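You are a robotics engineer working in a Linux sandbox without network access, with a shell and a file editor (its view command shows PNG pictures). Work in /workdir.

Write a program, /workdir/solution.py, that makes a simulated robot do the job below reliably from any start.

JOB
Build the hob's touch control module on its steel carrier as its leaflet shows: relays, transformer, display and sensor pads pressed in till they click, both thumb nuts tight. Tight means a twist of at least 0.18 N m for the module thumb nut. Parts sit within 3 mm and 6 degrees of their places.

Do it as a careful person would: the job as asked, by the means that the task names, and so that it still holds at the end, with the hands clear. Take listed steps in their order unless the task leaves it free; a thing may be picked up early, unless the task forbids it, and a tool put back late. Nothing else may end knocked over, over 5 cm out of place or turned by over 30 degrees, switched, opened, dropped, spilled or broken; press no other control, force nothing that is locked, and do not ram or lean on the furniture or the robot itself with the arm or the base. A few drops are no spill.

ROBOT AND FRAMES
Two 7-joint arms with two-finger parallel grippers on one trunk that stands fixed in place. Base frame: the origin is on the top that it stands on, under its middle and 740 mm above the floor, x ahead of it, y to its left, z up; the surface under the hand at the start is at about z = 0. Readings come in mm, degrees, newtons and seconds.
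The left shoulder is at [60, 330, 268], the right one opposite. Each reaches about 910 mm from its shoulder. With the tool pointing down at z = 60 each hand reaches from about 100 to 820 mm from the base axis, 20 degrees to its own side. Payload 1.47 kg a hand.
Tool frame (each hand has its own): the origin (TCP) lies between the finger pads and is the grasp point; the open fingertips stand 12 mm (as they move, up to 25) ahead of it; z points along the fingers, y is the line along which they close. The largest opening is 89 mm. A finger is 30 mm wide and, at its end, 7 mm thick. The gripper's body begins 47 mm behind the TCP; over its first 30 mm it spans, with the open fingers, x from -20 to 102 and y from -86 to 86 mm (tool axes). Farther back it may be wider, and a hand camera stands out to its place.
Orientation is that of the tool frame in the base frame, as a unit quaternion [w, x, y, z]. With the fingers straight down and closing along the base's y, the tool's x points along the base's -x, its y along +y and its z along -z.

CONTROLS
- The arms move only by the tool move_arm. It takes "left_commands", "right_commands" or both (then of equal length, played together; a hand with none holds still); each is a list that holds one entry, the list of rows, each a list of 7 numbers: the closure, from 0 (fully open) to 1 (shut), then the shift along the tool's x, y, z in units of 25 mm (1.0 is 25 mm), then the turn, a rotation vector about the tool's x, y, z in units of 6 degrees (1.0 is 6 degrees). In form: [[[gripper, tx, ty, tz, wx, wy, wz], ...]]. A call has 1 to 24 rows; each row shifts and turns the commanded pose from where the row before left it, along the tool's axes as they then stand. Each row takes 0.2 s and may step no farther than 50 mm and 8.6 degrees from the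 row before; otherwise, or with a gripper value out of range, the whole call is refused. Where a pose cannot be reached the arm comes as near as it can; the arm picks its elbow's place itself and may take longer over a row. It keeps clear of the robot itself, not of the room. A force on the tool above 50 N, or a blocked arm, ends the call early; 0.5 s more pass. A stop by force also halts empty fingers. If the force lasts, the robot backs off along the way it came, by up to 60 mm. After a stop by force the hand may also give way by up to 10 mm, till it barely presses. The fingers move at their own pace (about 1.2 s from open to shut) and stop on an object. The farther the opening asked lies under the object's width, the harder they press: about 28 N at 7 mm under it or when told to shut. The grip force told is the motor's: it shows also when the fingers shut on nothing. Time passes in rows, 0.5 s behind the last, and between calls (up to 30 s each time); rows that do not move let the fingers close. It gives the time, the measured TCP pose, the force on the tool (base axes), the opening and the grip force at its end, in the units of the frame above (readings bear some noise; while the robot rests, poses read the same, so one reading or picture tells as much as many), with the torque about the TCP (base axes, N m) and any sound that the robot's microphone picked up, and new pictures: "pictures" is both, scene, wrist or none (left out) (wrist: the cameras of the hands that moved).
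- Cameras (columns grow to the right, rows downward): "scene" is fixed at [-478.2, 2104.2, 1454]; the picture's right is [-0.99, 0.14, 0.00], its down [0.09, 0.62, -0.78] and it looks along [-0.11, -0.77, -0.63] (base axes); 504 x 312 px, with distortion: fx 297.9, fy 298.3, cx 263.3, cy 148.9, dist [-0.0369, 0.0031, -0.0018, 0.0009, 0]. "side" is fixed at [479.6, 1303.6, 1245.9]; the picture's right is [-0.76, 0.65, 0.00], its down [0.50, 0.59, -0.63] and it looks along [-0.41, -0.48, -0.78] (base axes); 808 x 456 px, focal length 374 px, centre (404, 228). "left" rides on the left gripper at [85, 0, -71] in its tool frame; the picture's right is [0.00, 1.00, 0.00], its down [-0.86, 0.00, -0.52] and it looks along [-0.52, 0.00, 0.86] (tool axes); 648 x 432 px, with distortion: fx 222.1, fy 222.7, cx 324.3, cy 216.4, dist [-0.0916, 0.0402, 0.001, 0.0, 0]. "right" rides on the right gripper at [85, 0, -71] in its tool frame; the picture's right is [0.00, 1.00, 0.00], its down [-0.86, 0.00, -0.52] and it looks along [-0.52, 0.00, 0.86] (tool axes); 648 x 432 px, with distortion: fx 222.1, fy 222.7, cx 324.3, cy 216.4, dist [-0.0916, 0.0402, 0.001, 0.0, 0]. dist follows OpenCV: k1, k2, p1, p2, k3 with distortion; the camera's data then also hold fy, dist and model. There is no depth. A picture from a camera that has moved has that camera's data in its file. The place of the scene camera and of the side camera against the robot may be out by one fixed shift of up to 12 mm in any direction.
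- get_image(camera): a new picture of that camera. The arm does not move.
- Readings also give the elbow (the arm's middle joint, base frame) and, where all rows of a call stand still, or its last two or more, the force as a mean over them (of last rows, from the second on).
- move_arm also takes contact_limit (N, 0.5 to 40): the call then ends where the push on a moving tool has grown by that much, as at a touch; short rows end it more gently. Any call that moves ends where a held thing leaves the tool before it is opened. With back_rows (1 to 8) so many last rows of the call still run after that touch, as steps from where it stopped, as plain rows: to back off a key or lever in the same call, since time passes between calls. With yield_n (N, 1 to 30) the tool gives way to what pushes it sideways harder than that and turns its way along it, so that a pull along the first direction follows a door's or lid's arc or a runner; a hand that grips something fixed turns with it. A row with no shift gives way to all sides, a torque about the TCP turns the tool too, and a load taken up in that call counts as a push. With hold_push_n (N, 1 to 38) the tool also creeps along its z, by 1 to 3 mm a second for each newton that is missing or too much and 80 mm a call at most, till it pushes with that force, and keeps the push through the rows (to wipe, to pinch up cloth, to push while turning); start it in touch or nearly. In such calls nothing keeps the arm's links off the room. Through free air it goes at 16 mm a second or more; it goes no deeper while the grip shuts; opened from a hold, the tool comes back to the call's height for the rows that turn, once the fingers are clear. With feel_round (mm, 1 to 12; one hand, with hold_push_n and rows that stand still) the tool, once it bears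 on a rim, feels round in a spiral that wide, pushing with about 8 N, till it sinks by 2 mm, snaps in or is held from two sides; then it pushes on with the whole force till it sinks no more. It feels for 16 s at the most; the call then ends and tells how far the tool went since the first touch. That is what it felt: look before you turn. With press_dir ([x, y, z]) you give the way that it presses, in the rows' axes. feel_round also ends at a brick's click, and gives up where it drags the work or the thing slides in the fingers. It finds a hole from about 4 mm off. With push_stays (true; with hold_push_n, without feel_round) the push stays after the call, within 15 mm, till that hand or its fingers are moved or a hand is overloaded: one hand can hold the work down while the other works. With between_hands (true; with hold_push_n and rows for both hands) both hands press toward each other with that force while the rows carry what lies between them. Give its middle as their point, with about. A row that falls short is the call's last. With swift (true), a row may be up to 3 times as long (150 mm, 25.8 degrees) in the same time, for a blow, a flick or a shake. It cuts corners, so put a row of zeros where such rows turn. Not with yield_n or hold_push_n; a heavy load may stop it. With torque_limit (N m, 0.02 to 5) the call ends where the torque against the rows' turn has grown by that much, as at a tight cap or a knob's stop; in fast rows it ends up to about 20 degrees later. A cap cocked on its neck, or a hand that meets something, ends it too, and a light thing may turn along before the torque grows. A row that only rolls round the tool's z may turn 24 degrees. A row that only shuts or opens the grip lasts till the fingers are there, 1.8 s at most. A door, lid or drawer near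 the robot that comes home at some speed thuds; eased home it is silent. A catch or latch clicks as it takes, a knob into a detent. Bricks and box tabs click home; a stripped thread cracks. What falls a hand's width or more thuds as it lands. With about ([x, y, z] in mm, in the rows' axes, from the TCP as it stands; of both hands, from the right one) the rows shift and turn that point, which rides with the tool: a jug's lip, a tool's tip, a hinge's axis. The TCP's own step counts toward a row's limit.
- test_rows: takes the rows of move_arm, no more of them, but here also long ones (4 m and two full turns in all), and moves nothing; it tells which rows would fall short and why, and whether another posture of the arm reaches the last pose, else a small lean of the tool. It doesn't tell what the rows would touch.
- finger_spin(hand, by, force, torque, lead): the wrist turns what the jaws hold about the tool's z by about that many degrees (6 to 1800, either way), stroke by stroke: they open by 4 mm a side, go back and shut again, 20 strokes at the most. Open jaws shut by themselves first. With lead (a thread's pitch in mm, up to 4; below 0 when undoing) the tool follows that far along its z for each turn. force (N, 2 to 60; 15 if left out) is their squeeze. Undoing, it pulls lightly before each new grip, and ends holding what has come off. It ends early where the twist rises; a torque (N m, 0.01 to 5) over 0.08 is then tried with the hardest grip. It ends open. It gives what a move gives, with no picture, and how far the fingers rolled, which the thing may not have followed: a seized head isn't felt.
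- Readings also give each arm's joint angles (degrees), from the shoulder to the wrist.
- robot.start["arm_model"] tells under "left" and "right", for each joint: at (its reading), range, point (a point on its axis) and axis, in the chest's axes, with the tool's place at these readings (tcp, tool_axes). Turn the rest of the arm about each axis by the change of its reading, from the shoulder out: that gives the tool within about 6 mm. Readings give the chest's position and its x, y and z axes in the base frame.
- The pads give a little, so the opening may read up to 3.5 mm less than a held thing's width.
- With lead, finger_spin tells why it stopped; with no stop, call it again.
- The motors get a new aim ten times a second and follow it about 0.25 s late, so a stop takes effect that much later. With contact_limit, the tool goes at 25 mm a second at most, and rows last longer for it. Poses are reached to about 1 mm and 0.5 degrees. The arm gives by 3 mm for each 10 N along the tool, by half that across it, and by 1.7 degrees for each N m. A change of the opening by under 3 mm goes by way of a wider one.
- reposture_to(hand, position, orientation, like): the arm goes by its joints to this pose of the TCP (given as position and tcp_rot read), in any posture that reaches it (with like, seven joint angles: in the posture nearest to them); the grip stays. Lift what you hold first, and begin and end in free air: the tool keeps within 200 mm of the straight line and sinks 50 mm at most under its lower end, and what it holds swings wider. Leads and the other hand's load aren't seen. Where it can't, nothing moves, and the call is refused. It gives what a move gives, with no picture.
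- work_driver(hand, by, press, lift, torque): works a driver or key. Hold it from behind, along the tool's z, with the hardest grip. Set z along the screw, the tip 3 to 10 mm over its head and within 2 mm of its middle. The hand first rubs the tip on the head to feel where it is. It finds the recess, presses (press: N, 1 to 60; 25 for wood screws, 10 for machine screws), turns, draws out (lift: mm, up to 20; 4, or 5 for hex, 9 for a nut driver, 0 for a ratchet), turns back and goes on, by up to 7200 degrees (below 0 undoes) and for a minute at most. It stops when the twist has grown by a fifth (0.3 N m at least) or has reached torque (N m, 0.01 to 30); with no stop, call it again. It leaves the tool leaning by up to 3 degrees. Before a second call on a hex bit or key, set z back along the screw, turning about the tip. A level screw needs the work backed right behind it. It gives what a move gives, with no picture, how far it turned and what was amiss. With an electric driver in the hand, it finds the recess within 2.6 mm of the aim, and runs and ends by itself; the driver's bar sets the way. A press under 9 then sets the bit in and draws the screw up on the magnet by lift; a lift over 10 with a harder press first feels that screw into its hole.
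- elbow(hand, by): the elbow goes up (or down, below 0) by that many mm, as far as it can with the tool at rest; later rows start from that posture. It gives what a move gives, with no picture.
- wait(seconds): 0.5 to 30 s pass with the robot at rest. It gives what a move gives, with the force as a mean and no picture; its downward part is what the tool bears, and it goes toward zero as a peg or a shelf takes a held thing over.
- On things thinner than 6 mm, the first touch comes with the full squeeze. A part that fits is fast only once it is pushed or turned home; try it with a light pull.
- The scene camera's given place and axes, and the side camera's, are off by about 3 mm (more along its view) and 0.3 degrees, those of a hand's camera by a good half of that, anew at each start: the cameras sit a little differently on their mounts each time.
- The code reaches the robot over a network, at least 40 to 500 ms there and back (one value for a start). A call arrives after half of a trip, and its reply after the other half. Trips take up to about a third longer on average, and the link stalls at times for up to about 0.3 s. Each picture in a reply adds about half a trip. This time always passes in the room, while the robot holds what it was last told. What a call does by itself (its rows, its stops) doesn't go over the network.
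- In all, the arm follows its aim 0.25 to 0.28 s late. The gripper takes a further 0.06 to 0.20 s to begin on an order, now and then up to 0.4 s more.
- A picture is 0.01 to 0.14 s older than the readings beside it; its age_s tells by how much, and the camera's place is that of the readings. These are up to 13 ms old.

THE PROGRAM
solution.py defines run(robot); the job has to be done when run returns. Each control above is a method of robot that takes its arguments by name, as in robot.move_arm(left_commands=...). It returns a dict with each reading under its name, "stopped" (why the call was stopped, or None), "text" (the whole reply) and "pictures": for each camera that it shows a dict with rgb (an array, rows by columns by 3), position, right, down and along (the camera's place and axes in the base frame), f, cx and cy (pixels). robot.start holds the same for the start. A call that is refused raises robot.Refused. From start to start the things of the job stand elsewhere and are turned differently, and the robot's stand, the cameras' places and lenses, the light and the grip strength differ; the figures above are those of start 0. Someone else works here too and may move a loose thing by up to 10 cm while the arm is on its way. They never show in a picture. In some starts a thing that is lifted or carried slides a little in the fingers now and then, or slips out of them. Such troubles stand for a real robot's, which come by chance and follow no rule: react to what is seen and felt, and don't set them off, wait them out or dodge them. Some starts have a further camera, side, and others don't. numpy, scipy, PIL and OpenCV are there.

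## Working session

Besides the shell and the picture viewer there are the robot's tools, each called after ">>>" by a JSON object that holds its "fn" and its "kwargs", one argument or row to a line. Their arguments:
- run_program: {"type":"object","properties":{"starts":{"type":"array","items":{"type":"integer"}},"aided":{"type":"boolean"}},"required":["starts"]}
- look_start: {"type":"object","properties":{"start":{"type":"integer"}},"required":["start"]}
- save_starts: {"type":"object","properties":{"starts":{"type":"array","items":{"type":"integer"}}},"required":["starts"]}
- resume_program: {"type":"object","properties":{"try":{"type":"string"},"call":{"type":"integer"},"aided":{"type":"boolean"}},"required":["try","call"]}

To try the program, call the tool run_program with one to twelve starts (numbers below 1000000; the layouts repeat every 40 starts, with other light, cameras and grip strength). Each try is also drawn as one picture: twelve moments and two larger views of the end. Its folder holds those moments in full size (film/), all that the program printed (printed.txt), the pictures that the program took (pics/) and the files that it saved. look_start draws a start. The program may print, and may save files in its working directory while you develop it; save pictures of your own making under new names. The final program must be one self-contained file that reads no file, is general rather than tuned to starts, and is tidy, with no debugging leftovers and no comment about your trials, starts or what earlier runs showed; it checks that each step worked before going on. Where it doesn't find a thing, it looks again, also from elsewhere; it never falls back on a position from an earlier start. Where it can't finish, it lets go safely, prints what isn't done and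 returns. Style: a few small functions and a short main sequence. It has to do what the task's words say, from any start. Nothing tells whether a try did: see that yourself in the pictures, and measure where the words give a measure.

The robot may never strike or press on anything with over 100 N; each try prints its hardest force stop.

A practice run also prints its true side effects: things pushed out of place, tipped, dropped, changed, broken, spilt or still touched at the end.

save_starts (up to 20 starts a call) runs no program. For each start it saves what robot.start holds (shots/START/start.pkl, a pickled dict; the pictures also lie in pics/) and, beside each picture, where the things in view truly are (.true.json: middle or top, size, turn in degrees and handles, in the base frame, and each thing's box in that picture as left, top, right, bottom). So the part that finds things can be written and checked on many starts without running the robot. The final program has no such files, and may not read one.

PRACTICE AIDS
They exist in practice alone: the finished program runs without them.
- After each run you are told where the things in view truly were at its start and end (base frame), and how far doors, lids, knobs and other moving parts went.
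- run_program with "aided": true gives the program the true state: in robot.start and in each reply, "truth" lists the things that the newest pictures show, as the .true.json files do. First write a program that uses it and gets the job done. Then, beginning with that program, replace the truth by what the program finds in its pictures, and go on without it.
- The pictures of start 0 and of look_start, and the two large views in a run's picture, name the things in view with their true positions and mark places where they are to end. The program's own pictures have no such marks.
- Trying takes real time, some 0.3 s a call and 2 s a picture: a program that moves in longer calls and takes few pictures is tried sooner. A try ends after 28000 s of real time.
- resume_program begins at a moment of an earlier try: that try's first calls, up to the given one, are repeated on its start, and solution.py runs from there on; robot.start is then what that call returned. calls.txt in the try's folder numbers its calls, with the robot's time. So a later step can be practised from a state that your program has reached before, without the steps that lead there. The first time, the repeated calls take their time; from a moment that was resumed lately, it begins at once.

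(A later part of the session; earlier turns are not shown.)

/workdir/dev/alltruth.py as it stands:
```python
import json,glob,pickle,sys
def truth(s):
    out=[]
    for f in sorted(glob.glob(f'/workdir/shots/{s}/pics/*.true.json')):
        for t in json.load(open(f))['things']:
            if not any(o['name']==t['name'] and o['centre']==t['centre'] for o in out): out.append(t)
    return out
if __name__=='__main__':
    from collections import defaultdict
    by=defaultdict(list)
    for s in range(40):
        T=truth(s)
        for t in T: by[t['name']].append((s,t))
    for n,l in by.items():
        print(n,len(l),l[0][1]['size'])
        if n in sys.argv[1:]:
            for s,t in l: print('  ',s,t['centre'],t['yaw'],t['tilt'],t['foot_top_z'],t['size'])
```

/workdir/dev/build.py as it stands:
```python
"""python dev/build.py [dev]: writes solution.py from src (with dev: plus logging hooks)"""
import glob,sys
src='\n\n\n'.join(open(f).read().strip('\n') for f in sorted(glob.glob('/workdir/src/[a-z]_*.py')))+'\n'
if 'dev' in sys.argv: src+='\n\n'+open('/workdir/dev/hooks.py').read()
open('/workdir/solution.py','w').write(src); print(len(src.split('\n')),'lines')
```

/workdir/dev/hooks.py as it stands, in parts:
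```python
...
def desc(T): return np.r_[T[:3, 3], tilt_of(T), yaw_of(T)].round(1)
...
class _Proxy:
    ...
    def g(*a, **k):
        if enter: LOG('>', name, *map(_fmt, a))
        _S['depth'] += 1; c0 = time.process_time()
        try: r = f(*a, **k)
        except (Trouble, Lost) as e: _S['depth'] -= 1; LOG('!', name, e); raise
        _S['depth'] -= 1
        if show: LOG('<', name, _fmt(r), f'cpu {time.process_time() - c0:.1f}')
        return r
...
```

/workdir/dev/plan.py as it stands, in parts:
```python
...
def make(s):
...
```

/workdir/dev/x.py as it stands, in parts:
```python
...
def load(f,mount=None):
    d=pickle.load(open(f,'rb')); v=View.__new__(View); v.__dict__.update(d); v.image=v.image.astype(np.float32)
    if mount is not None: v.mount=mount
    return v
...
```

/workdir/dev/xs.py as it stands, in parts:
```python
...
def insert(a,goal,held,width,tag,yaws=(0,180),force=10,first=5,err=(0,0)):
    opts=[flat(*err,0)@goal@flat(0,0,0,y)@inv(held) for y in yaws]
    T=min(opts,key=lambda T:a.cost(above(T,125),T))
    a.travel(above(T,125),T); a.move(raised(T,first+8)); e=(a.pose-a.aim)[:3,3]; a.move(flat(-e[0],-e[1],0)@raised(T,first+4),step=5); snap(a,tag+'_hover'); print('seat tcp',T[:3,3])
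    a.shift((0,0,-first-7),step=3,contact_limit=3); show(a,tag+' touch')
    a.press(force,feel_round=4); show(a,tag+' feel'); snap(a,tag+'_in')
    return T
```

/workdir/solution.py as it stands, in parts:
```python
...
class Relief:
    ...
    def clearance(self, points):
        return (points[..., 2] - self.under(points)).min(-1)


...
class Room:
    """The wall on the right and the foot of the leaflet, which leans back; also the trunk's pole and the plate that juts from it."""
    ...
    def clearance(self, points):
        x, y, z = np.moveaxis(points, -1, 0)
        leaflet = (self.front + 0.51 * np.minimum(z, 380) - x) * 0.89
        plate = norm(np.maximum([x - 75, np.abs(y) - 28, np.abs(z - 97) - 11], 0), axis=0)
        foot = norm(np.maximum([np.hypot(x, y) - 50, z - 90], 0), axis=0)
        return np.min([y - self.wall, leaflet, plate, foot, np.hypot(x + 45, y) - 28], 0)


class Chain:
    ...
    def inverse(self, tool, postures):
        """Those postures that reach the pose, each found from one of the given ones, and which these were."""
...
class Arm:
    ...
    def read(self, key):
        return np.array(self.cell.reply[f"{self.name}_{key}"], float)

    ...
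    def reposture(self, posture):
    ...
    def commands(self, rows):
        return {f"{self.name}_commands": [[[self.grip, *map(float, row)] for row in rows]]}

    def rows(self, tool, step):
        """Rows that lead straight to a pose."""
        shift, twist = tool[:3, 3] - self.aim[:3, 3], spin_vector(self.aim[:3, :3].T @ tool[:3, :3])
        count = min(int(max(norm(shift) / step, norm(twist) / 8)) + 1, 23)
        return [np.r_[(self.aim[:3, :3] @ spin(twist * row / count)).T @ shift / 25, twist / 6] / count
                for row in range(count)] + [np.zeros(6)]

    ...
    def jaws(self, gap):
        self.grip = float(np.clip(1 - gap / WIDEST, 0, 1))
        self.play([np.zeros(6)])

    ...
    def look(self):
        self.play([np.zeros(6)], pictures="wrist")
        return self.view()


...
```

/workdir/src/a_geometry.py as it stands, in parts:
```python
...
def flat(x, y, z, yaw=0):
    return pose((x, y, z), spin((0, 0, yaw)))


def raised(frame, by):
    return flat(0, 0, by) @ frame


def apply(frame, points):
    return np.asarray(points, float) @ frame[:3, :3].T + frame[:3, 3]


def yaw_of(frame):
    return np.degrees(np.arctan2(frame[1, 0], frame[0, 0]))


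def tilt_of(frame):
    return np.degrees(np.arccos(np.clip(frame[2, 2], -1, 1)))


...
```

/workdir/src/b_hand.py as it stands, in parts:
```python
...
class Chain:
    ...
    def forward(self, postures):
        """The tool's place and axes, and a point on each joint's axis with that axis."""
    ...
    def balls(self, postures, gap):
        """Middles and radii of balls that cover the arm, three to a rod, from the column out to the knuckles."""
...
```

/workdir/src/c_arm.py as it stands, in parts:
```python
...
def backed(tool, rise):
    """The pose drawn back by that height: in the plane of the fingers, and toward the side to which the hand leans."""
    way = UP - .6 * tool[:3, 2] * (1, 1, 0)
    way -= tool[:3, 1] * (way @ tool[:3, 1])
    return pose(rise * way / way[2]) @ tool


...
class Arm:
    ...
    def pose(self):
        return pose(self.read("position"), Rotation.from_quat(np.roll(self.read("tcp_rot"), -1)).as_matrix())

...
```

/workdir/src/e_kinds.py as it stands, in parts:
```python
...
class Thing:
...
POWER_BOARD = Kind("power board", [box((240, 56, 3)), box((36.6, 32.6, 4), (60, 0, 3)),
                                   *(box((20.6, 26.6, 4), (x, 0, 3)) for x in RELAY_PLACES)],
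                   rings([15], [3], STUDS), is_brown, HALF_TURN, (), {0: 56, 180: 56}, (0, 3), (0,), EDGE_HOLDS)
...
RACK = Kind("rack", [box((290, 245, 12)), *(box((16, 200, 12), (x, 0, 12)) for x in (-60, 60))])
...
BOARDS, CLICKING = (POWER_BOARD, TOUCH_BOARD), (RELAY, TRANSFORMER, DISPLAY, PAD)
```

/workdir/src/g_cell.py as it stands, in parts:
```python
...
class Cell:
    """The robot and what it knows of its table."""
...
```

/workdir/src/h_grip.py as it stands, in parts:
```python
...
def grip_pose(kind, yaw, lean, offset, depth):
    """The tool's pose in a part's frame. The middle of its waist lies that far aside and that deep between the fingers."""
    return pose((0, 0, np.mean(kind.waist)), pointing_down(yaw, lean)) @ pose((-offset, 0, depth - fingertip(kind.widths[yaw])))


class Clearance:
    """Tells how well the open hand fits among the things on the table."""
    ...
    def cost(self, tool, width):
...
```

```bash
cd /workdir
for s in 1 10 3 14 25; do echo "== $s"; grep -E "finger_spin|> tighten|< tighten" runs/039_start$s/log.txt | cut -c1-260 | sed 's/finger_spin//; s/the twist at the wrist //' | tail -n 7; done
```

```text
== 1
 741 1808.2    .  right {'by': 90} [143.4, 199.1, 92.7] F [0.0, -0.1, 0.3] T [-0.01, 0.0, 0.0] gap 37.2 ['fingers rolled: 78.0', 'strokes: 3', 'stopped: rose to the torque asked for']
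 741 1808.2   < tighten True cpu 0.3
 779 1889.3   > tighten  right [349.  232.6  92.2 179.5 114.4] 90
 780 1897.0    .  right {'by': 90} [345.9, 232.5, 98.6] F [0.4, -0.3, -0.5] T [-0.01, 0.01, -0.01] gap 37.2 ['fingers rolled: 90.0', 'strokes: 2']
 796 1991.2    .  right {'by': 90} [345.7, 234.0, 98.5] F [-0.1, 0.9, -0.1] T [-0.06, -0.01, 0.01] gap 37.2 ['fingers rolled: 90.0', 'strokes: 2']
 810 2067.4    .  right {'by': 90} [348.5, 233.0, 100.6] F [-0.4, -2.3, 1.2] T [-0.03, 0.02, 0.0] gap 0.0 ['fingers rolled: 0.0', 'strokes: 0', 'stopped: the grip shut on nothing']
 810 2067.4   < tighten False cpu 0.2
== 10
 749 1263.6   > tighten  left [295.6 216.1  90.9 179.8 -66.7] 90
 764 1347.5    .  left {'by': 90} [294.8, 215.6, 98.6] F [0.4, -0.7, 0.0] T [-0.01, 0.01, 0.03] gap 37.4 ['fingers rolled: 90.0', 'strokes: 2']
 776 1407.3    .  left {'by': 90} [295.4, 214.8, 101.3] F [0.4, 0.3, 0.7] T [0.0, -0.02, 0.02] gap 0.0 ['fingers rolled: 0.0', 'strokes: 0', 'stopped: the grip shut on nothing']
 776 1407.3   < tighten False cpu 0.2
== 3
 641 1289.3   < tighten True cpu 0.7
 681 1361.7   > tighten  right [ 272.  -163.4   89.7  179.7  -31.2] 90
 696 1444.4    .  right {'by': 90} [274.1, -163.2, 94.1] F [-0.3, -0.4, -0.7] T [-0.02, 0.0, 0.03] gap 37.1 ['fingers rolled: 90.0', 'strokes: 2']
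 712 1532.9    .  right {'by': 90} [274.3, -163.1, 92.8] F [0.6, 0.5, -0.1] T [0.01, -0.01, 0.01] gap 37.1 ['fingers rolled: 90.0', 'strokes: 2']
 728 1619.3    .  right {'by': 90} [273.4, -162.4, 92.4] F [-0.1, 0.1, 0.3] T [0.01, 0.0, -0.03] gap 37.1 ['fingers rolled: 90.0', 'strokes: 2']
 730 1636.3    .  right {'by': 90} [273.5, -164.3, 91.5] F [0.1, -0.3, 0.8] T [0.04, 0.0, 0.0] gap 37.1 ['fingers rolled: 21.0', 'strokes: 2', 'stopped: rose to the torque asked for']
 730 1636.3   < tighten True cpu 0.3
== 14
 732 1646.6   < tighten True cpu 0.4
 779 1745.2   > tighten  right [143.6 174.6  88.  179.6  19.5] 90
 794 1834.4    .  right {'by': 90} [142.7, 174.7, 92.0] F [-0.7, 0.4, 0.2] T [-0.05, -0.01, 0.0] gap 37.1 ['fingers rolled: 90.0', 'strokes: 2']
 810 1926.4    .  right {'by': 90} [142.9, 175.0, 91.0] F [-0.1, 0.6, 0.2] T [-0.02, 0.0, -0.02] gap 36.5 ['fingers rolled: 90.0', 'strokes: 2']
 826 2019.6    .  right {'by': 90} [142.3, 174.8, 90.6] F [0.5, -0.3, -1.1] T [-0.01, -0.02, -0.02] gap 37.6 ['fingers rolled: 90.0', 'strokes: 2']
 828 2035.9    .  right {'by': 90} [143.7, 174.9, 90.0] F [-0.1, -0.7, 0.0] T [0.0, 0.03, 0.03] gap 37.6 ['fingers rolled: 11.0', 'strokes: 2', 'stopped: rose to the torque asked for']
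 828 2035.9   < tighten True cpu 0.3
== 25
 749 1513.7   < tighten True cpu 0.4
 932 1845.1   > tighten  right [120.1 199.1  90.1 179.8  48.5] 90
 947 1929.2    .  right {'by': 90} [119.8, 200.0, 94.5] F [0.3, -0.4, -0.5] T [-0.02, -0.02, 0.01] gap 37.3 ['fingers rolled: 90.0', 'strokes: 2']
 963 2017.4    .  right {'by': 90} [119.8, 199.8, 92.3] F [-0.3, 0.0, -0.5] T [0.0, -0.05, 0.0] gap 37.3 ['fingers rolled: 90.0', 'strokes: 2']
 979 2105.5    .  right {'by': 90} [120.0, 199.6, 91.1] F [-0.1, 0.5, -0.7] T [-0.04, -0.01, -0.05] gap 37.3 ['fingers rolled: 90.0', 'strokes: 2']
 981 2121.3    .  right {'by': 90} [119.4, 199.6, 90.9] F [-0.5, -0.9, 0.1] T [-0.04, 0.01, -0.02] gap 37.3 ['fingers rolled: 11.0', 'strokes: 2', 'stopped: rose to the torque asked for']
 981 2121.3   < tighten True cpu 0.3
```

```bash
cd /workdir; echo == 37; grep -n -E "test_rows|refused|! |> take|< line_up|take_for_seat" runs/039_start37/log.txt | cut -c1-330 | head -14; echo == 31;  grep -n -E "test_rows|refused|! |take_for_seat" runs/039_start31/log.txt | cut -c1-300 | head -30; echo == 32; grep -n -E "test_rows|refused|! |> take |take_for_seat|stand_in" runs/039_start32/log.txt | sed -n '/did not stay/,$p' | cut -c1-200 | sed -n 10,24p
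```

```text
== 37
13:  84  165.4    > take  left power board [226.7 480.3  27.5] tilt 0 yaw -101.7 | TRUE brown power board [226.0, 480.0, 28.0] tilt 0 yaw -102.0 off 0.8 [ -0.    0.   14.5 180.  180. ] 56
17:  96  182.8   < take_for_seat left cpu 0.7
22: 106  195.0   < line_up ([194.7 144.1  37.9 179.6 103.5], 50.00, 0) cpu 0.5
34: 133  243.0    > take  right relay [396.3  55.7  10.3] tilt 0 yaw 138.2 | TRUE blue relay [396.0, 56.0, 10.0] tilt 0 yaw 138.0 off 0.4 [  0.   -0.   31.2 180.   -0. ] 22
38: 151  270.9   < take_for_seat right cpu 1.1
39: 152  274.4    refused reposture_to it found no way there; nothing moved right from [ 90.  22. -28. 109.  12.  52.  31.] to [ 89.  23. -13. 104.   6.  54. 150.] [177. 217. 129.] [70. 34.]
40: 153  276.5    refused reposture_to it found no way there; nothing moved right from [ 88.  23. -19. 106.   8.  53.  94.] to [ 89.  23. -13. 104.   6.  54. 150.] [177. 217. 129.] [70. 34.]
41: 153  276.5    refused reposture_to it found no way there; nothing moved right from [ 88.  23. -19. 106.   8.  53.  94.] to [ 71.  23.   7. 104.  -3.  53. 157.] [177. 217. 129.] [96. 34.]
42: 154  278.1    refused reposture_to it found no way there; nothing moved right from [ 78.  23.  -4. 104.   2.  53. 127.] to [ 71.  23.   7. 104.  -3.  53. 157.] [177. 217. 129.] [96. 34.]
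43: 155  279.3    refused reposture_to it found no way there; nothing moved right from [ 94.  24. -20. 103.  10.  56. 133.] to [113.  29. -41. 103.  23.  56. 140.] [177. 217. 129.] [28. 34.]
44: 156  280.4    refused reposture_to it found no way there; nothing moved right from [103.  26. -30. 103.  16.  56. 138.] to [113.  29. -41. 103.  23.  56. 140.] [177. 217. 129.] [28. 34.]
45: 157  283.8    refused reposture_to it found no way there; nothing moved right from [-14. -11.  80. 107.  19.  60. 141.] to [-64. -30. 136. 103.  25.  57. 138.] [177. 217. 129.] [23. 34.]
46: 158  285.3    refused reposture_to it found no way there; nothing moved right from [-41. -21. 110. 104.  22.  58. 140.] to [-64. -30. 136. 103.  25.  57. 138.] [177. 217. 129.] [23. 34.]
47: 158  285.3    refused reposture_to it found no way there; nothing moved right from [-41. -21. 110. 104.  22.  58. 140.] to [ 17.   1.  56. 104.  10.  56.  58.] [192. 216. 345.] [94. 98.]
== 31
17: 100  204.4   < take_for_seat left cpu 1.3
40: 157  300.0   < take_for_seat right cpu 1.1
63: 208  380.6   < take_for_seat left cpu 0.6
64: 209  383.1    refused reposture_to it found no way there; nothing moved left from [  -3.    1.   83.  126.  -15.   49. -109.] to [ 14. -83.  52. 171.  52.  89. 108.] [140. 149. 129.] [79. 29.]
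65: 210  386.9    refused reposture_to it found no way there; nothing moved left from [  7. -42.  66. 150.  19.  69.   6.] to [ 14. -83.  52. 171.  52.  89. 108.] [140. 149. 129.] [79. 29.]
66: 210  386.9   ! line_up the seat of the relay is out of reach
67: 210  386.9  ! install the seat of the relay is out of reach
93: 349  673.2   < take_for_seat left cpu 1.2
117: 411  784.9   < take_for_seat right cpu 2.0
140: 458  861.6   < take_for_seat right cpu 0.8
163: 499  929.4   < take_for_seat right cpu 0.7
187: 546 1003.7   < take_for_seat right cpu 0.9
188: 546 1003.7    refused reposture_to it found no way there; nothing moved right from [   3.   20.   64.  121.  -22.   52. -142.] to [  21.   57.   82.  102.  -58.   76. -151.] [143. 210. 136.] [128.  17.]
189: 547 1005.5    refused reposture_to it found no way there; nothing moved right from [  12.   39.   73.  111.  -41.   64. -147.] to [  21.   57.   82.  102.  -58.   76. -151.] [143. 210. 136.] [128.  17.]
190: 547 1005.5    refused reposture_to it found no way there; nothing moved right from [  12.   39.   73.  111.  -41.   64. -147.] to [  30.   36.   61.  105.  -35.   61. -163.] [143. 210. 136.] [127.  17.]
191: 548 1007.0    refused reposture_to it found no way there; nothing moved right from [  22.   37.   66.  107.  -38.   63. -155.] to [  30.   36.   61.  105.  -35.   61. -163.] [143. 210. 136.] [127.  17.]
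192: 549 1009.7    refused reposture_to it found no way there; nothing moved right from [ 30.   9.  36. 112. -11.  80. -85.] to [104.  22. -25. 106.  12.  54. 166.] [143. 210. 136.] [36. 17.]
193: 550 1013.4    refused reposture_to it found no way there; nothing moved right from [ 68.  16.   5. 109.   0.  66.  47.] to [104.  22. -25. 106.  12.  54. 166.] [143. 210. 136.] [36. 17.]
194: 550 1013.4   ! line_up the seat of the spacer is out of reach
195: 550 1013.4  ! install the seat of the spacer is out of reach
214: 623 1158.2   < take_for_seat right cpu 1.0
215: 623 1158.2    refused reposture_to it found no way there; nothing moved right from [   0.   23.   68.  120.  -27.   54. -153.] to [  21.   57.   82.  103.  -58.   76. -151.] [142. 210. 135.] [127.  17.]
216: 624 1159.8    refused reposture_to it found no way there; nothing moved right from [  11.   40.   75.  110.  -43.   65. -152.] to [  21.   57.   82.  103.  -58.   76. -151.] [142. 210. 135.] [127.  17.]
217: 624 1159.8    refused reposture_to it found no way there; nothing moved right from [  11.   40.   75.  110.  -43.   65. -152.] to [  29.   36.   62.  105.  -36.   61. -162.] [142. 210. 135.] [127.  17.]
218: 625 1161.4    refused reposture_to it found no way there; nothing moved right from [  21.   38.   68.  107.  -39.   63. -158.] to [  29.   36.   62.  105.  -36.   61. -162.] [142. 210. 135.] [127.  17.]
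219: 626 1164.2    refused reposture_to it found no way there; nothing moved right from [ 28.   9.  39. 112. -14.  80. -86.] to [ 91.  20. -11. 107.   5.  53. 171.] [142. 210. 135.] [53. 17.]
220: 627 1167.9    refused reposture_to it found no way there; nothing moved right from [ 60.  15.  14. 109.  -5.  65.  49.] to [ 91.  20. -11. 107.   5.  53. 171.] [142. 210. 135.] [53. 17.]
221: 628 1170.3    refused reposture_to it found no way there; nothing moved right from [ 87.  19. -12. 108.   6.  58. 114.] to [112.  24. -34. 107.  16.  55. 163.] [142. 210. 135.] [23. 17.]
222: 629 1172.0    refused reposture_to it found no way there; nothing moved right from [ 98.  21. -21. 107.  10.  56. 140.] to [112.  24. -34. 107.  16.  55. 163.] [142. 210. 135.] [23. 17.]
223: 629 1172.0   ! line_up the seat of the spacer is out of reach
== 32
206: 502  945.2    > take  left spacer [ 504.  -162.6   15. ] tilt 0 yaw 130.1 | TRUE white spacer [504.0, -163.0, 15.0] tilt 0 yaw -83.0 off 0.4 [  1.    1.7  34.2 174.   60. ] 15
214: 524  995.6   < stand_in_the_open spacer [ 370.4 -241.1   24. ] tilt 0 yaw -0.1 | TRUE white spacer [371.0, -241.0, 24.0] tilt 0 yaw 147.0 off 0.6 cpu 5.7
219: 537 1019.5   < take_for_seat None cpu 0.3
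220: 537 1019.5   > stand_in_the_open  spacer [ 370.8 -240.9   24.3] tilt 0 yaw 127.0 | TRUE white spacer [371.0, -241.0, 24.0] tilt 0 yaw 147.0 off 0.3
221: 537 1019.5    > take  left spacer [ 370.8 -240.9   24.3] tilt 0 yaw 127.0 | TRUE white spacer [371.0, -241.0, 24.0] tilt 0 yaw 147.0 off 0.3 [  -0.    -0.    34.3  180.  -180. ] 15
229: 559 1063.4   < stand_in_the_open spacer [ 349.8 -140.1   24.4] tilt 0 yaw -30.2 | TRUE white spacer [350.0, -140.0, 24.0] tilt 0 yaw -10.0 off 0.2 cpu 6.7
234: 571 1086.0   < take_for_seat None cpu 0.3
235: 571 1086.0   > stand_in_the_open  spacer [ 350.  -140.1   24.2] tilt 0 yaw -143.9 | TRUE white spacer [350.0, -140.0, 24.0] tilt 0 yaw -10.0 off 0.1
236: 571 1086.0    > take  left spacer [ 350.  -140.1   24.2] tilt 0 yaw -143.9 | TRUE white spacer [350.0, -140.0, 24.0] tilt 0 yaw -10.0 off 0.1 [  -0.    -0.    34.3  180.  -120. ] 15
244: 593 1126.6   < stand_in_the_open spacer [ 290.3 -161.3   23.8] tilt 0 yaw -179.9 | TRUE white spacer [290.0, -161.0, 24.0] tilt 0 yaw -47.0 off 0.4 cpu 7.0
249: 605 1149.1   < take_for_seat None cpu 0.3
250: 605 1149.1   > stand_in_the_open  spacer [ 290.4 -161.1   24.1] tilt 0 yaw -143.7 | TRUE white spacer [290.0, -161.0, 24.0] tilt 0 yaw -47.0 off 0.4
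251: 605 1149.1    > take  left spacer [ 290.4 -161.1   24.1] tilt 0 yaw -143.7 | TRUE white spacer [290.0, -161.0, 24.0] tilt 0 yaw -47.0 off 0.4 [ -0.   -0.   34.3 180.  -60. ] 15
259: 623 1184.8   < stand_in_the_open spacer [ 350.5 -141.8   24.2] tilt 0 yaw -149.9 | TRUE white spacer [350.0, -142.0, 24.0] tilt 0 yaw -53.0 off 0.5 cpu 7.0
264: 636 1208.6   < take_for_seat None cpu 0.3
```

```bash
cd /workdir/dev; cat > /tmp/boards.py <<'EOF'
import sys; sys.argv=sys.argv[:1]; sys.path.insert(0,'/workdir/dev')
from plan import *
f=lambda k:'#' if k==np.inf else str(min(9,int(k)))
for s in (7,9,11,29,37,31,1):
    c=make(s); first,second=(c.plates[b].pose for b in BOARDS); c.plates[RACK]=Thing(RACK,flat(*(first+second)[:2,3]/2,0,yaw_of(first)))
    for a in c.arms: c.reply[a.name+'_finger_gap']=67
    b=c.plates[POWER_BOARD]; seat=c.origin@flat(0,0,24); cl,cs=Clearance(c,b),Clearance(c,None)
    print(s,'board',desc(b.pose)[[0,1,4]],'seat',desc(seat)[[0,1,4]])
    for yaw in (0,180):
        G=[grip_pose(POWER_BOARD,yaw,0,o,4) for o in range(-100,101,20)]
        print('  yaw %3d'%yaw,'clear',''.join(f(cl.cost(b.pose@g,56)) for g in G),''.join(f(cs.cost(seat@g,56)) for g in G),
              *[f"| {a.name} "+''.join(f(a.cost(backed(b.pose@g,80),b.pose@g)) for g in G)+' '+''.join(f(a.cost(raised(seat@g,60),seat@g)) for g in G) for a in c.arms])
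EOF
python /tmp/boards.py
```

```text
7 board [208. 433.   0.] seat [175. 130.   0.]
  yaw   0 clear 0###000###0 #####000000 | left 4567####### ####5444555 | right #########44 32222223455
  yaw 180 clear 0###000###0 000000##### | left #########54 5543345#### | right 45######### 55433323234
9 board [287. 441.   0.] seat [155. 200.   0.]
  yaw   0 clear 0###000###0 #####000222 | left 33344344444 457######## | right ##########3 1122224####
  yaw 180 clear 0###000###0 222000##### | left 33333333333 #########94 | right 3########## ####4211111
11 board [229. 430.   0.] seat [ 97. 152.   0.]
  yaw   0 clear 0###000###0 #####000000 | left 43459###### ########### | right ########55# #6432222221
  yaw 180 clear 0###000###0 000000##### | left #######6433 8#######99# | right #8######### 2222223456#
29 board [306. 492.   0.] seat [153. 201.   0.]
  yaw   0 clear 0###000###0 #####000000 | left 22223333344 ##########4 | right ########### ####5311111
  yaw 180 clear 0###000###0 000000##### | left 43333332222 56######### | right ########### 1122235####
37 board [226. 480.   0.] seat [194. 145.   0.]
  yaw   0 clear 0###000###0 #####000000 | left 3333457#### ####6544333 | right ########### #4322222232
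  yaw 180 clear 0###000###0 000000##### | left #####733333 3333346#### | right ########### 33333222224
31 board [330. 458.   0.] seat [138. 105.   0.]
  yaw   0 clear 0###000###0 #####00#### | left 33333333334 ###7556#### | right ########### #422235####
  yaw 180 clear 0###000###0 ####00##### | left 33333332222 ####646#### | right ########### ####5332233
1 board [298. 441.   0.] seat [245. 217.   0.]
  yaw   0 clear 0###000###0 #####000000 | left 33334444444 #####543333 | right ##########3 31111111111
  yaw 180 clear 0###000###0 000000##### | left 44433333332 3334457#### | right 4########## 22211111124
```

```bash
cd /workdir/dev; cat /tmp/ref.py; cat > /tmp/ref2.py <<'EOF'
import sys,re; sys.path.insert(0,'/workdir/dev')
from x import *
class R: Refused=Exception
r=R(); r.start=pickle.load(open('/workdir/shots/0/start.pkl','rb')); c=Cell(r)
seen=set()
for f in sorted(glob.glob('/workdir/runs/03[29]_start*/log.txt')):
    for l in open(f):
        m=re.search(r'refused reposture_to (.*) (left|right) from \[(.*?)\] to \[(.*?)\] \[(.*?)\] \[(.*?)\]',l)
        if not m: continue
        a=c.arms[m[2]=='right']; q0,q1,p=(np.array(m[k].split(),float) for k in (3,4,5))
        key=(f,*np.round(p/10))
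        if key in seen: continue
        seen.add(key)
        pl,tn=(v[0] for v in a.chain.forward(q1[None])[:2]); T=pose(pl,tn); cam=apply(T,(88,0,-90))
        col=min(c.arms,key=lambda b:norm((pl-b.chain.base)[:2])); 
        print(f.split('/')[3][:11].ljust(11),m[2][0],q1.astype(int).tolist(),p.astype(int).tolist(),m[6].split(),'tilt',round(180-tilt_of(T)),col.name[0],'d tcp/cam',round(norm((pl-col.chain.base)[:2])),round(norm((cam-col.chain.base)[:2])),'pole',round(norm(pl[:2]-(-45,0))),round(norm(cam[:2]-(-45,0))),'dq',int(np.abs(q1-q0).max()))
EOF
python /tmp/ref2.py | tail -n 60
```

```text
import re,glob,numpy as np,collections,sys
np.set_printoptions(linewidth=200,suppress=True,precision=0)
rows=[]
for f in sorted(glob.glob(f'runs/{sys.argv[1]}_start*/log.txt')):
    for l in open(f):
        if 'refused reposture_to' in l:
            m=re.findall(r'\[([^\]]*)\]',l)
            a=[np.array(x.split(),float) for x in m]
            rows.append((f.split('/')[1],l.split()[0],'left' if ' left from' in l else 'right',a[0],a[1],a[2],a[3]))
R=[r for r in rows if r[3][5]>25 and r[4][5]>25]
print(len(rows),len(R), np.histogram([r[6][1] for r in R],[-50,0,10,15,20,25,30,35,40,60,500])[0])
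done=set()
for r in R:
    k=(r[0],r[2],tuple(np.round(r[4]/25)))
    if r[6][1]>25 and k not in done:
        done.add(k); 
        if len(done)<25: print(r[0][4:],r[1],r[2],r[3],r[4],r[5],r[6])
print(len(done))
R=[r for r in rows if r[3][5]<-25 and r[4][5]<-25]
print('neg',len(R), np.histogram([r[6][1] for r in R],[-50,0,10,15,20,25,30,35,40,60,500])[0])
032_start3  r [-36, -9, 75, 135, 8, 57, 25] [352, -89, 129] ['135.', '147.'] tilt 10 r d tcp/cam 379 471 pole 409 500 dq 93
032_start3  r [-39, -6, 78, 132, 4, 55, 14] [377, -73, 143] ['131.', '156.'] tilt 6 r d tcp/cam 407 501 pole 429 510 dq 82
032_start3  r [32, 11, -22, 127, -30, 76, 146] [416, -388, 127] ['92.', '244.'] tilt 45 r d tcp/cam 364 363 pole 605 603 dq 294
032_start35 r [58, -12, 0, 145, -1, 67, -1] [209, -93, 128] ['104.', '188.'] tilt 20 r d tcp/cam 281 394 pole 273 314 dq 155
032_start35 r [-26, -29, 58, 131, -4, 31, -67] [504, -71, 329] ['130.', '175.'] tilt 43 r d tcp/cam 514 507 pole 550 470 dq 67
032_start35 r [68, 23, -89, 119, 36, 105, 4] [385, -300, 213] ['72.', '223.'] tilt 43 r d tcp/cam 329 426 pole 529 654 dq 117
032_start38 l [-58, 34, 95, 136, -43, 55, -22] [402, 105, 120] ['122.', '198.'] tilt 1 l d tcp/cam 412 468 pole 460 452 dq 50
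032_start38 l [72, 29, -101, 87, -7, 63, 25] [592, 521, 524] ['62.', '273.'] tilt 49 l d tcp/cam 565 584 pole 821 827 dq 49
032_start4  r [-22, -17, -62, 144, -21, 84, -8] [39, -549, 128] ['41.', '133.'] tilt 38 r d tcp/cam 222 333 pole 557 676 dq 138
032_start4  r [14, -4, -56, 139, -24, 80, 78] [202, -567, 132] ['94.', '175.'] tilt 40 r d tcp/cam 274 372 pole 616 716 dq 224
032_start4  r [101, -18, -68, 131, -31, 133, 35] [249, -365, 300] ['132.', '103.'] tilt 76 r d tcp/cam 193 301 pole 468 516 dq 181
032_start4  r [-43, -4, -75, 141, -14, 112, -7] [-46, -411, 202] ['93.', '67.'] tilt 72 r d tcp/cam 135 233 pole 410 520 dq 139
039_start1  r [78, 19, 3, 110, -1, 51, 12] [143, 199, 129] ['71.', '19.'] tilt 0 l d tcp/cam 156 126 pole 276 358 dq 26
039_start1  r [55, 21, 27, 105, -13, 53, 27] [165, 224, 155] ['109.', '13.'] tilt 4 l d tcp/cam 153 155 pole 310 389 dq 18
039_start1  r [65, 16, 17, 107, -6, 52, 27] [156, 217, 173] ['89.', '9.'] tilt 6 l d tcp/cam 142 144 pole 297 376 dq 28
039_start25 l [-30, -10, 72, 109, 14, 31, -44] [491, -108, 415] ['117.', '180.'] tilt 43 r d tcp/cam 485 430 pole 546 509 dq 62
039_start25 r [78, 18, 6, 111, -2, 51, 22] [120, 199, 128] ['60.', '9.'] tilt 0 l d tcp/cam 144 113 pole 257 344 dq 107
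039_start25 r [40, 18, 44, 112, -13, 53, 25] [140, 189, 158] ['115.', '30.'] tilt 3 l d tcp/cam 159 135 pole 267 350 dq 14
039_start3  r [74, 48, -5, 59, 0, 82, -20] [277, 269, 140] ['94.', '66.'] tilt 10 l d tcp/cam 227 222 pole 423 493 dq 115
039_start3  r [35, 27, 48, 96, -8, 51, -16] [184, 279, 229] ['167.', '11.'] tilt 19 l d tcp/cam 129 126 pole 359 410 dq 47
039_start3  r [-24, -34, 77, 141, 41, 57, 115] [278, -15, 129] ['66.', '107.'] tilt 1 r d tcp/cam 377 310 pole 317 334 dq 183
039_start3  r [-36, -6, 79, 134, 6, 55, 28] [347, -62, 130] ['143.', '149.'] tilt 8 r d tcp/cam 393 480 pole 395 486 dq 96
039_start31 l [14, -83, 52, 171, 52, 89, 108] [140, 149, 129] ['79.', '29.'] tilt 1 l d tcp/cam 196 124 pole 237 305 dq 217
039_start31 r [21, 57, 82, 102, -58, 76, -151] [143, 210, 136] ['128.', '17.'] tilt 1 l d tcp/cam 142 220 pole 283 222 dq 37
039_start31 r [37, 18, 35, 109, -19, 42, -65] [272, 220, 189] ['113.', '51.'] tilt 16 l d tcp/cam 243 155 pole 389 341 dq 205
039_start31 r [22, 48, 75, 105, -51, 69, -154] [142, 207, 132] ['125.', '20.'] tilt 1 l d tcp/cam 150 227 pole 279 218 dq 27
039_start31 r [31, 19, 41, 110, -23, 43, -63] [273, 211, 185] ['111.', '55.'] tilt 15 l d tcp/cam 251 162 pole 387 338 dq 172
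039_start31 r [25, 8, 36, 101, -32, 34, -40] [422, 211, 386] ['97.', '207.'] tilt 44 l d tcp/cam 380 280 pole 514 447 dq 179
039_start31 r [41, 16, 31, 109, -16, 42, -57] [274, 224, 204] ['113.', '55.'] tilt 16 l d tcp/cam 238 152 pole 387 353 dq 197
039_start32 l [-13, 20, 92, 114, 3, 22, -24] [219, -273, 370] ['138.', '58.'] tilt 49 r d tcp/cam 162 177 pole 376 379 dq 38
039_start32 l [-37, 22, 96, 134, -36, 38, -15] [320, -71, 163] ['185.', '204.'] tilt 15 r d tcp/cam 363 300 pole 370 364 dq 56
039_start37 r [89, 23, -13, 104, 6, 54, 150] [177, 217, 129] ['70.', '34.'] tilt 0 l d tcp/cam 168 247 pole 311 278 dq 119
039_start37 r [17, 1, 56, 104, 10, 56, 58] [192, 216, 345] ['94.', '98.'] tilt 22 l d tcp/cam 180 265 pole 324 388 dq 82
039_start37 r [20, 2, 54, 104, 9, 56, 54] [195, 218, 342] ['95.', '97.'] tilt 21 l d tcp/cam 175 254 pole 321 388 dq 86
039_start37 r [5, 3, 71, 104, 2, 57, 63] [196, 212, 339] ['93.', '97.'] tilt 19 l d tcp/cam 178 255 pole 318 380 dq 77
039_start37 r [34, 3, 38, 103, 17, 56, 48] [193, 222, 334] ['97.', '98.'] tilt 25 l d tcp/cam 170 259 pole 327 399 dq 92
039_start37 r [-3, 7, 81, 103, -5, 59, 68] [199, 205, 335] ['91.', '100.'] tilt 17 l d tcp/cam 186 260 pole 319 382 dq 72
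039_start37 r [-2, 8, 80, 103, -6, 59, 64] [203, 207, 334] ['92.', '100.'] tilt 17 l d tcp/cam 189 260 pole 322 387 dq 76
039_start37 r [-3, 25, 57, 115, -26, 54, -70] [396, 56, 129] ['86.', '218.'] tilt 0 l d tcp/cam 432 344 pole 441 391 dq 210
039_start37 r [-21, 3, 82, 110, -4, 56, 30] [332, 133, 295] ['87.', '209.'] tilt 14 l d tcp/cam 335 374 pole 398 465 dq 110
039_start37 r [103, 28, -31, 102, 17, 56, 139] [193, 218, 126] ['54.', '45.'] tilt 1 l d tcp/cam 176 254 pole 320 294 dq 11
039_start37 r [-18, -11, 84, 106, 17, 60, 142] [218, 185, 324] ['85.', '124.'] tilt 16 l d tcp/cam 216 305 pole 325 287 dq 110
039_start37 r [-26, -9, 93, 98, 20, 52, 142] [227, 245, 410] ['89.', '121.'] tilt 31 l d tcp/cam 185 269 pole 364 305 dq 118
039_start37 r [66, 23, 13, 104, -7, 54, -12] [183, 214, 130] ['106.', '24.'] tilt 1 l d tcp/cam 169 119 pole 312 373 dq 10
039_start37 r [48, 27, 33, 102, -18, 56, -8] [191, 214, 127] ['136.', '28.'] tilt 1 l d tcp/cam 174 126 pole 323 381 dq 10
039_start37 r [12, 5, 64, 104, 1, 55, 61] [194, 217, 325] ['95.', '90.'] tilt 20 l d tcp/cam 179 257 pole 328 391 dq 83
039_start37 r [4, 9, 75, 104, -6, 58, 66] [196, 211, 319] ['94.', '93.'] tilt 16 l d tcp/cam 179 251 pole 317 383 dq 78
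039_start37 r [-16, 4, 77, 111, -3, 54, 30] [327, 138, 286] ['87.', '202.'] tilt 14 l d tcp/cam 332 375 pole 398 467 dq 114
039_start37 r [82, 24, -6, 103, 3, 54, 146] [186, 215, 125] ['84.', '42.'] tilt 1 l d tcp/cam 173 252 pole 317 294 dq 15
039_start37 r [-21, 4, 83, 110, -5, 56, 29] [331, 135, 295] ['86.', '207.'] tilt 14 l d tcp/cam 329 366 pole 394 461 dq 111
039_start37 r [-2, -3, 72, 110, 16, 54, 152] [201, 196, 312] ['93.', '108.'] tilt 20 l d tcp/cam 197 290 pole 317 268 dq 84
039_start37 r [-21, -11, 89, 107, 14, 59, 144] [215, 184, 307] ['76.', '112.'] tilt 15 l d tcp/cam 210 298 pole 320 280 dq 103
039_start37 r [61, 25, 18, 99, -10, 55, -8] [196, 236, 150] ['119.', '32.'] tilt 3 l d tcp/cam 168 136 pole 339 401 dq 23
039_start37 r [53, 23, 28, 101, -13, 56, -9] [190, 229, 166] ['123.', '22.'] tilt 3 l d tcp/cam 162 119 pole 326 383 dq 33
039_start7  l [-97, -81, 55, 172, 54, 86, 11] [201, 472, 117] ['56.', '46.'] tilt 0 l d tcp/cam 197 258 pole 530 602 dq 100
039_start9  r [68, 12, 11, 117, -1, 41, -10] [154, 204, 160] ['87.', '9.'] tilt 10 l d tcp/cam 162 118 pole 293 346 dq 31
039_start9  r [63, 12, 17, 120, -4, 42, -25] [159, 186, 143] ['93.', '6.'] tilt 7 l d tcp/cam 174 100 pole 270 308 dq 16
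039_start9  r [43, 15, 38, 119, -14, 43, -18] [157, 185, 136] ['113.', '7.'] tilt 7 l d tcp/cam 174 99 pole 275 312 dq 23
039_start9  r [87, 13, -8, 119, 4, 42, -30] [160, 181, 128] ['74.', '10.'] tilt 6 l d tcp/cam 172 98 pole 274 314 dq 30
039_start9  r [68, 12, 11, 117, -1, 41, -10] [155, 205, 160] ['87.', '9.'] tilt 10 l d tcp/cam 162 118 pole 293 346 dq 31
```

```bash
cd /workdir/dev; cat > /tmp/b.py <<'EOF'
import sys,re; sys.path.insert(0,'/workdir/dev')
from x import *
class R: Refused=Exception
r=R(); r.start=pickle.load(open('/workdir/shots/0/start.pkl','rb')); c=Cell(r)
L,Rr=c.arms
m,rad=L.chain.balls(L.rest[None],89); print(np.c_[m[0],rad][2::3].round())
print(Rr.chain.balls(Rr.rest[None],89)[0][0,2:15:3].round())
c.reply['right_finger_gap']=20
for q in ([89,23,-13,104,6,54,150],[103,28,-31,102,17,56,139],[21,57,82,102,-58,76,-151],[82,24,-6,103,3,54,146]):
    a,ra=Rr.chain.balls(np.array([q],float),20); g=norm(a[0][:,None]-m[0][None],axis=-1)-ra[:,None]-rad
    i,j=np.unravel_index(g.argmin(),g.shape); print(q,g.min().round(),i,a[0,i].round(),j,m[0,j].round())
print(L.chain.limits.T)
EOF
python /tmp/b.py; ls ../runs/039_start37/film | head -20; ls ../runs/039_start37/pics | grep -v -E "left|right" | head
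```

```text
[[ 60. 330. 201.  48.]
 [-24. 345. 268.  52.]
 [-13. 407. 377.  46.]
 [ 85. 474. 522.  52.]
 [157. 508. 495.  50.]
 [178. 623. 620.  50.]
 [189. 802. 685.  52.]
 [156. 875. 723.  44.]
 [168. 945. 601.  50.]
 [174. 979. 621.  22.]
 [130. 969. 570.  42.]]
[[  60. -330.  201.]
 [ -24. -315.  268.]
 [ -26. -326.  393.]
 [  56. -355.  560.]
 [ 118. -410.  556.]]
[89, 23, -13, 104, 6, 54, 150] 66.0 30 [157. 208. 200.] 2 [ 60. 330. 201.]
[103, 28, -31, 102, 17, 56, 139] 73.0 25 [194. 217. 272.] 3 [ 60. 330. 268.]
[21, 57, 82, 102, -58, 76, -151] 39.0 30 [117. 214. 208.] 2 [ 60. 330. 201.]
[82, 24, -6, 103, 3, 54, 146] 70.0 25 [189. 217. 275.] 3 [ 60. 330. 268.]
[[-175. -116. -175.   -3. -175.   18. -175.]
 [ 175.  118.  175.  181.  175.  178.  175.]]
00_0s.png
01_35s.png
02_70s.png
03_130s.png
04_183s.png
05_254s.png
06_351s.png
07_506s.png
08_717s.png
09_839s.png
10_984s.png
11_1101s.png
000_scene.json
000_scene.png
000_side.json
000_side.png
```

```bash
cd /workdir; cat > /tmp/exp.py <<'EOF'
import pickle
np.set_printoptions(precision=0, suppress=True, linewidth=200)
def run(robot):
    d=pickle.load(open('/workdir/runs/039_start37/state1.pk','rb')); robot.start.update(d['start'])
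    class C: pass
    c=C(); c.robot=robot; c.reply=robot.start; c.arms=[Arm(c,n) for n in ('left','right')]; c.room=Room(*d['room'])
    L,R=c.arms; R.grip=1; print(L.joints,R.joints,R.gap)
    def go(a,q):
        try: a.reposture(np.array(q,float)); return 'ok'
        except robot.Refused as e: return str(e)[:90]
    def at(q,shift):
        q=np.array(q,float); T=pose(*(v[0] for v in R.chain.forward(q[None])[:2])); return R.chain.inverse(pose(shift)@T,q[None])[0][0]
    q=[89,23,-13,104,6,54,150]
    def row(q):
        T=pose(*(v[0] for v in R.chain.forward(q[None])[:2])); return robot.test_rows(**R.commands(R.rows(T,20)))['text'][:130]
    for left in (L.rest,[-20,30,-60,40,0,80,0],[-130,30,50,40,0,80,0]):
        print('left',left,go(L,left))
        print(' stage',go(R,at(q,(40,-80,0))), R.joints, row(np.array(q,float)))
        for dy in (-60,-40,-30,-20,-10,0,10,20,30):
            t=at(q,(0,dy,0)); r=go(R,t); print('  ',dy,r,np.ravel(R.clearance(t[None],L.joints)))
            if r!='ok': break
        go(R,at(q,(40,-80,0)))
    go(L,L.rest); go(R,at([60,20,20,104,0,54,0],(90,-60,100))); R.jaws(89); R.look()
    robot.get_image(camera='side')
EOF
python dev/build.py; python - <<'EOF'
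s=open('/workdir/solution.py').read(); open('/workdir/solution.py','w').write(s+'\n'+open('/tmp/exp.py').read())
EOF
```

```text
1487 lines
```

>>> {"fn": "resume_program", "kwargs": {
  "try": "039_start37",
  "call": 151,
  "aided": true
}}

```text
start 37: the program ran to its end; ended at 311 s after 36 calls; force stops 0; side effects: none; picture: runs/040_start37/film.png
truly, at the start (base frame, mm): module carrier middle [194.0, 145.0, 37.0], turned -77.0 degrees; brown power board middle [226.0, 480.0, 28.0], turned -102.0 degrees; green touch board middle [334.0, 458.0, 29.0], turned -102.0 degrees; white spacer middle [178.0, -263.0, 24.0], turned 128.0 degrees; white spacer middle [298.0, -302.0, 7.0], turned -179.0 degrees; blue relay middle [337.0, 66.0, 10.0], turned -180.0 degrees; blue relay middle [234.0, -125.0, 19.0], turned 134.0 degrees; blue relay middle [396.0, 56.0, 10.0], turned 138.0 degrees; blue relay middle [328.0, -151.0, 19.0], turned 112.0 degrees; small transformer middle [390.0, 217.0, 12.0], turned -124.0 degrees; digit display middle [125.0, -26.0, 7.0], turned 169.0 degrees; sensor pad middle [378.0, 111.0, 8.0], turned -159.0 degrees; sensor pad middle [415.0, -64.0, 8.0], turned -92.0 degrees; sensor pad middle [326.0, 209.0, 8.0], turned 36.0 degrees; module thumb nut middle [388.0, -185.0, 16.0], turned -25.0 degrees; leaflet middle [575.0, 160.0, 133.0], turned -90.0 degrees
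truly, at the end (base frame, mm): module carrier middle [194.0, 145.0, 37.0], turned -77.0 degrees; brown power board middle [195.0, 145.0, 28.0], turned -77.0 degrees; green touch board middle [334.0, 458.0, 29.0], turned -102.0 degrees; white spacer middle [178.0, -263.0, 24.0], turned 128.0 degrees; white spacer middle [298.0, -302.0, 7.0], turned -179.0 degrees; blue relay middle [337.0, 66.0, 10.0], turned -180.0 degrees; blue relay middle [234.0, -125.0, 19.0], turned 134.0 degrees; blue relay middle [455.0, 176.0, 10.0], turned -144.0 degrees; blue relay middle [328.0, -151.0, 19.0], turned 112.0 degrees; small transformer middle [390.0, 217.0, 12.0], turned -124.0 degrees; digit display middle [125.0, -26.0, 7.0], turned 169.0 degrees; sensor pad middle [455.0, 150.0, 8.0], turned -150.0 degrees; sensor pad middle [415.0, -64.0, 8.0], turned -92.0 degrees; sensor pad middle [326.0, 209.0, 8.0], turned 36.0 degrees; module thumb nut middle [69.0, -177.0, 7.0], turned 17.0 degrees; module thumb nut middle [388.0, -185.0, 16.0], turned -25.0 degrees
[-79.  30.  -2.  40.   2.  80.  -1.] [  95.   22.  -49.  115.   21.   52. -102.] 21.9
left [-80.  30.   0.  40.   0.  80.   0.] ok
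 stage ok [ 85.  11. -15. 120.   4.  49. 144.] every row is in reach
   -60 ok [83. 86.]
   -40 ok [77. 70.]
   -30 ok [75. 62.]
   -20 ok [74. 54.]
   -10 ok [73. 47.]
   0 it found no way there; nothing moved [72. 40.]
left [-20, 30, -60, 40, 0, 80, 0] ok
 stage ok [ 84.  11. -14. 120.   3.  49. 145.] right hand would fall short: row 5 (row 5: the arm would meet the other arm; short by 15.0 mm and 0.0 degrees; no clear posture re
   -60 ok [83. 85.]
   -40 ok [77. 66.]
   -30 ok [75. 57.]
   -20 it found no way there; nothing moved [74. 48.]
left [-130, 30, 50, 40, 0, 80, 0] ok
 stage ok [ 83.  11. -12. 120.   3.  49. 146.] every row is in reach
   -60 ok [83. 86.]
   -40 ok [77. 70.]
   -30 ok [75. 62.]
   -20 ok [74. 54.]
   -10 ok [73. 47.]
   0 ok [72. 40.]
   10 ok [72. 32.]
   20 ok [72. 25.]
   30 ok [73. 17.]
```

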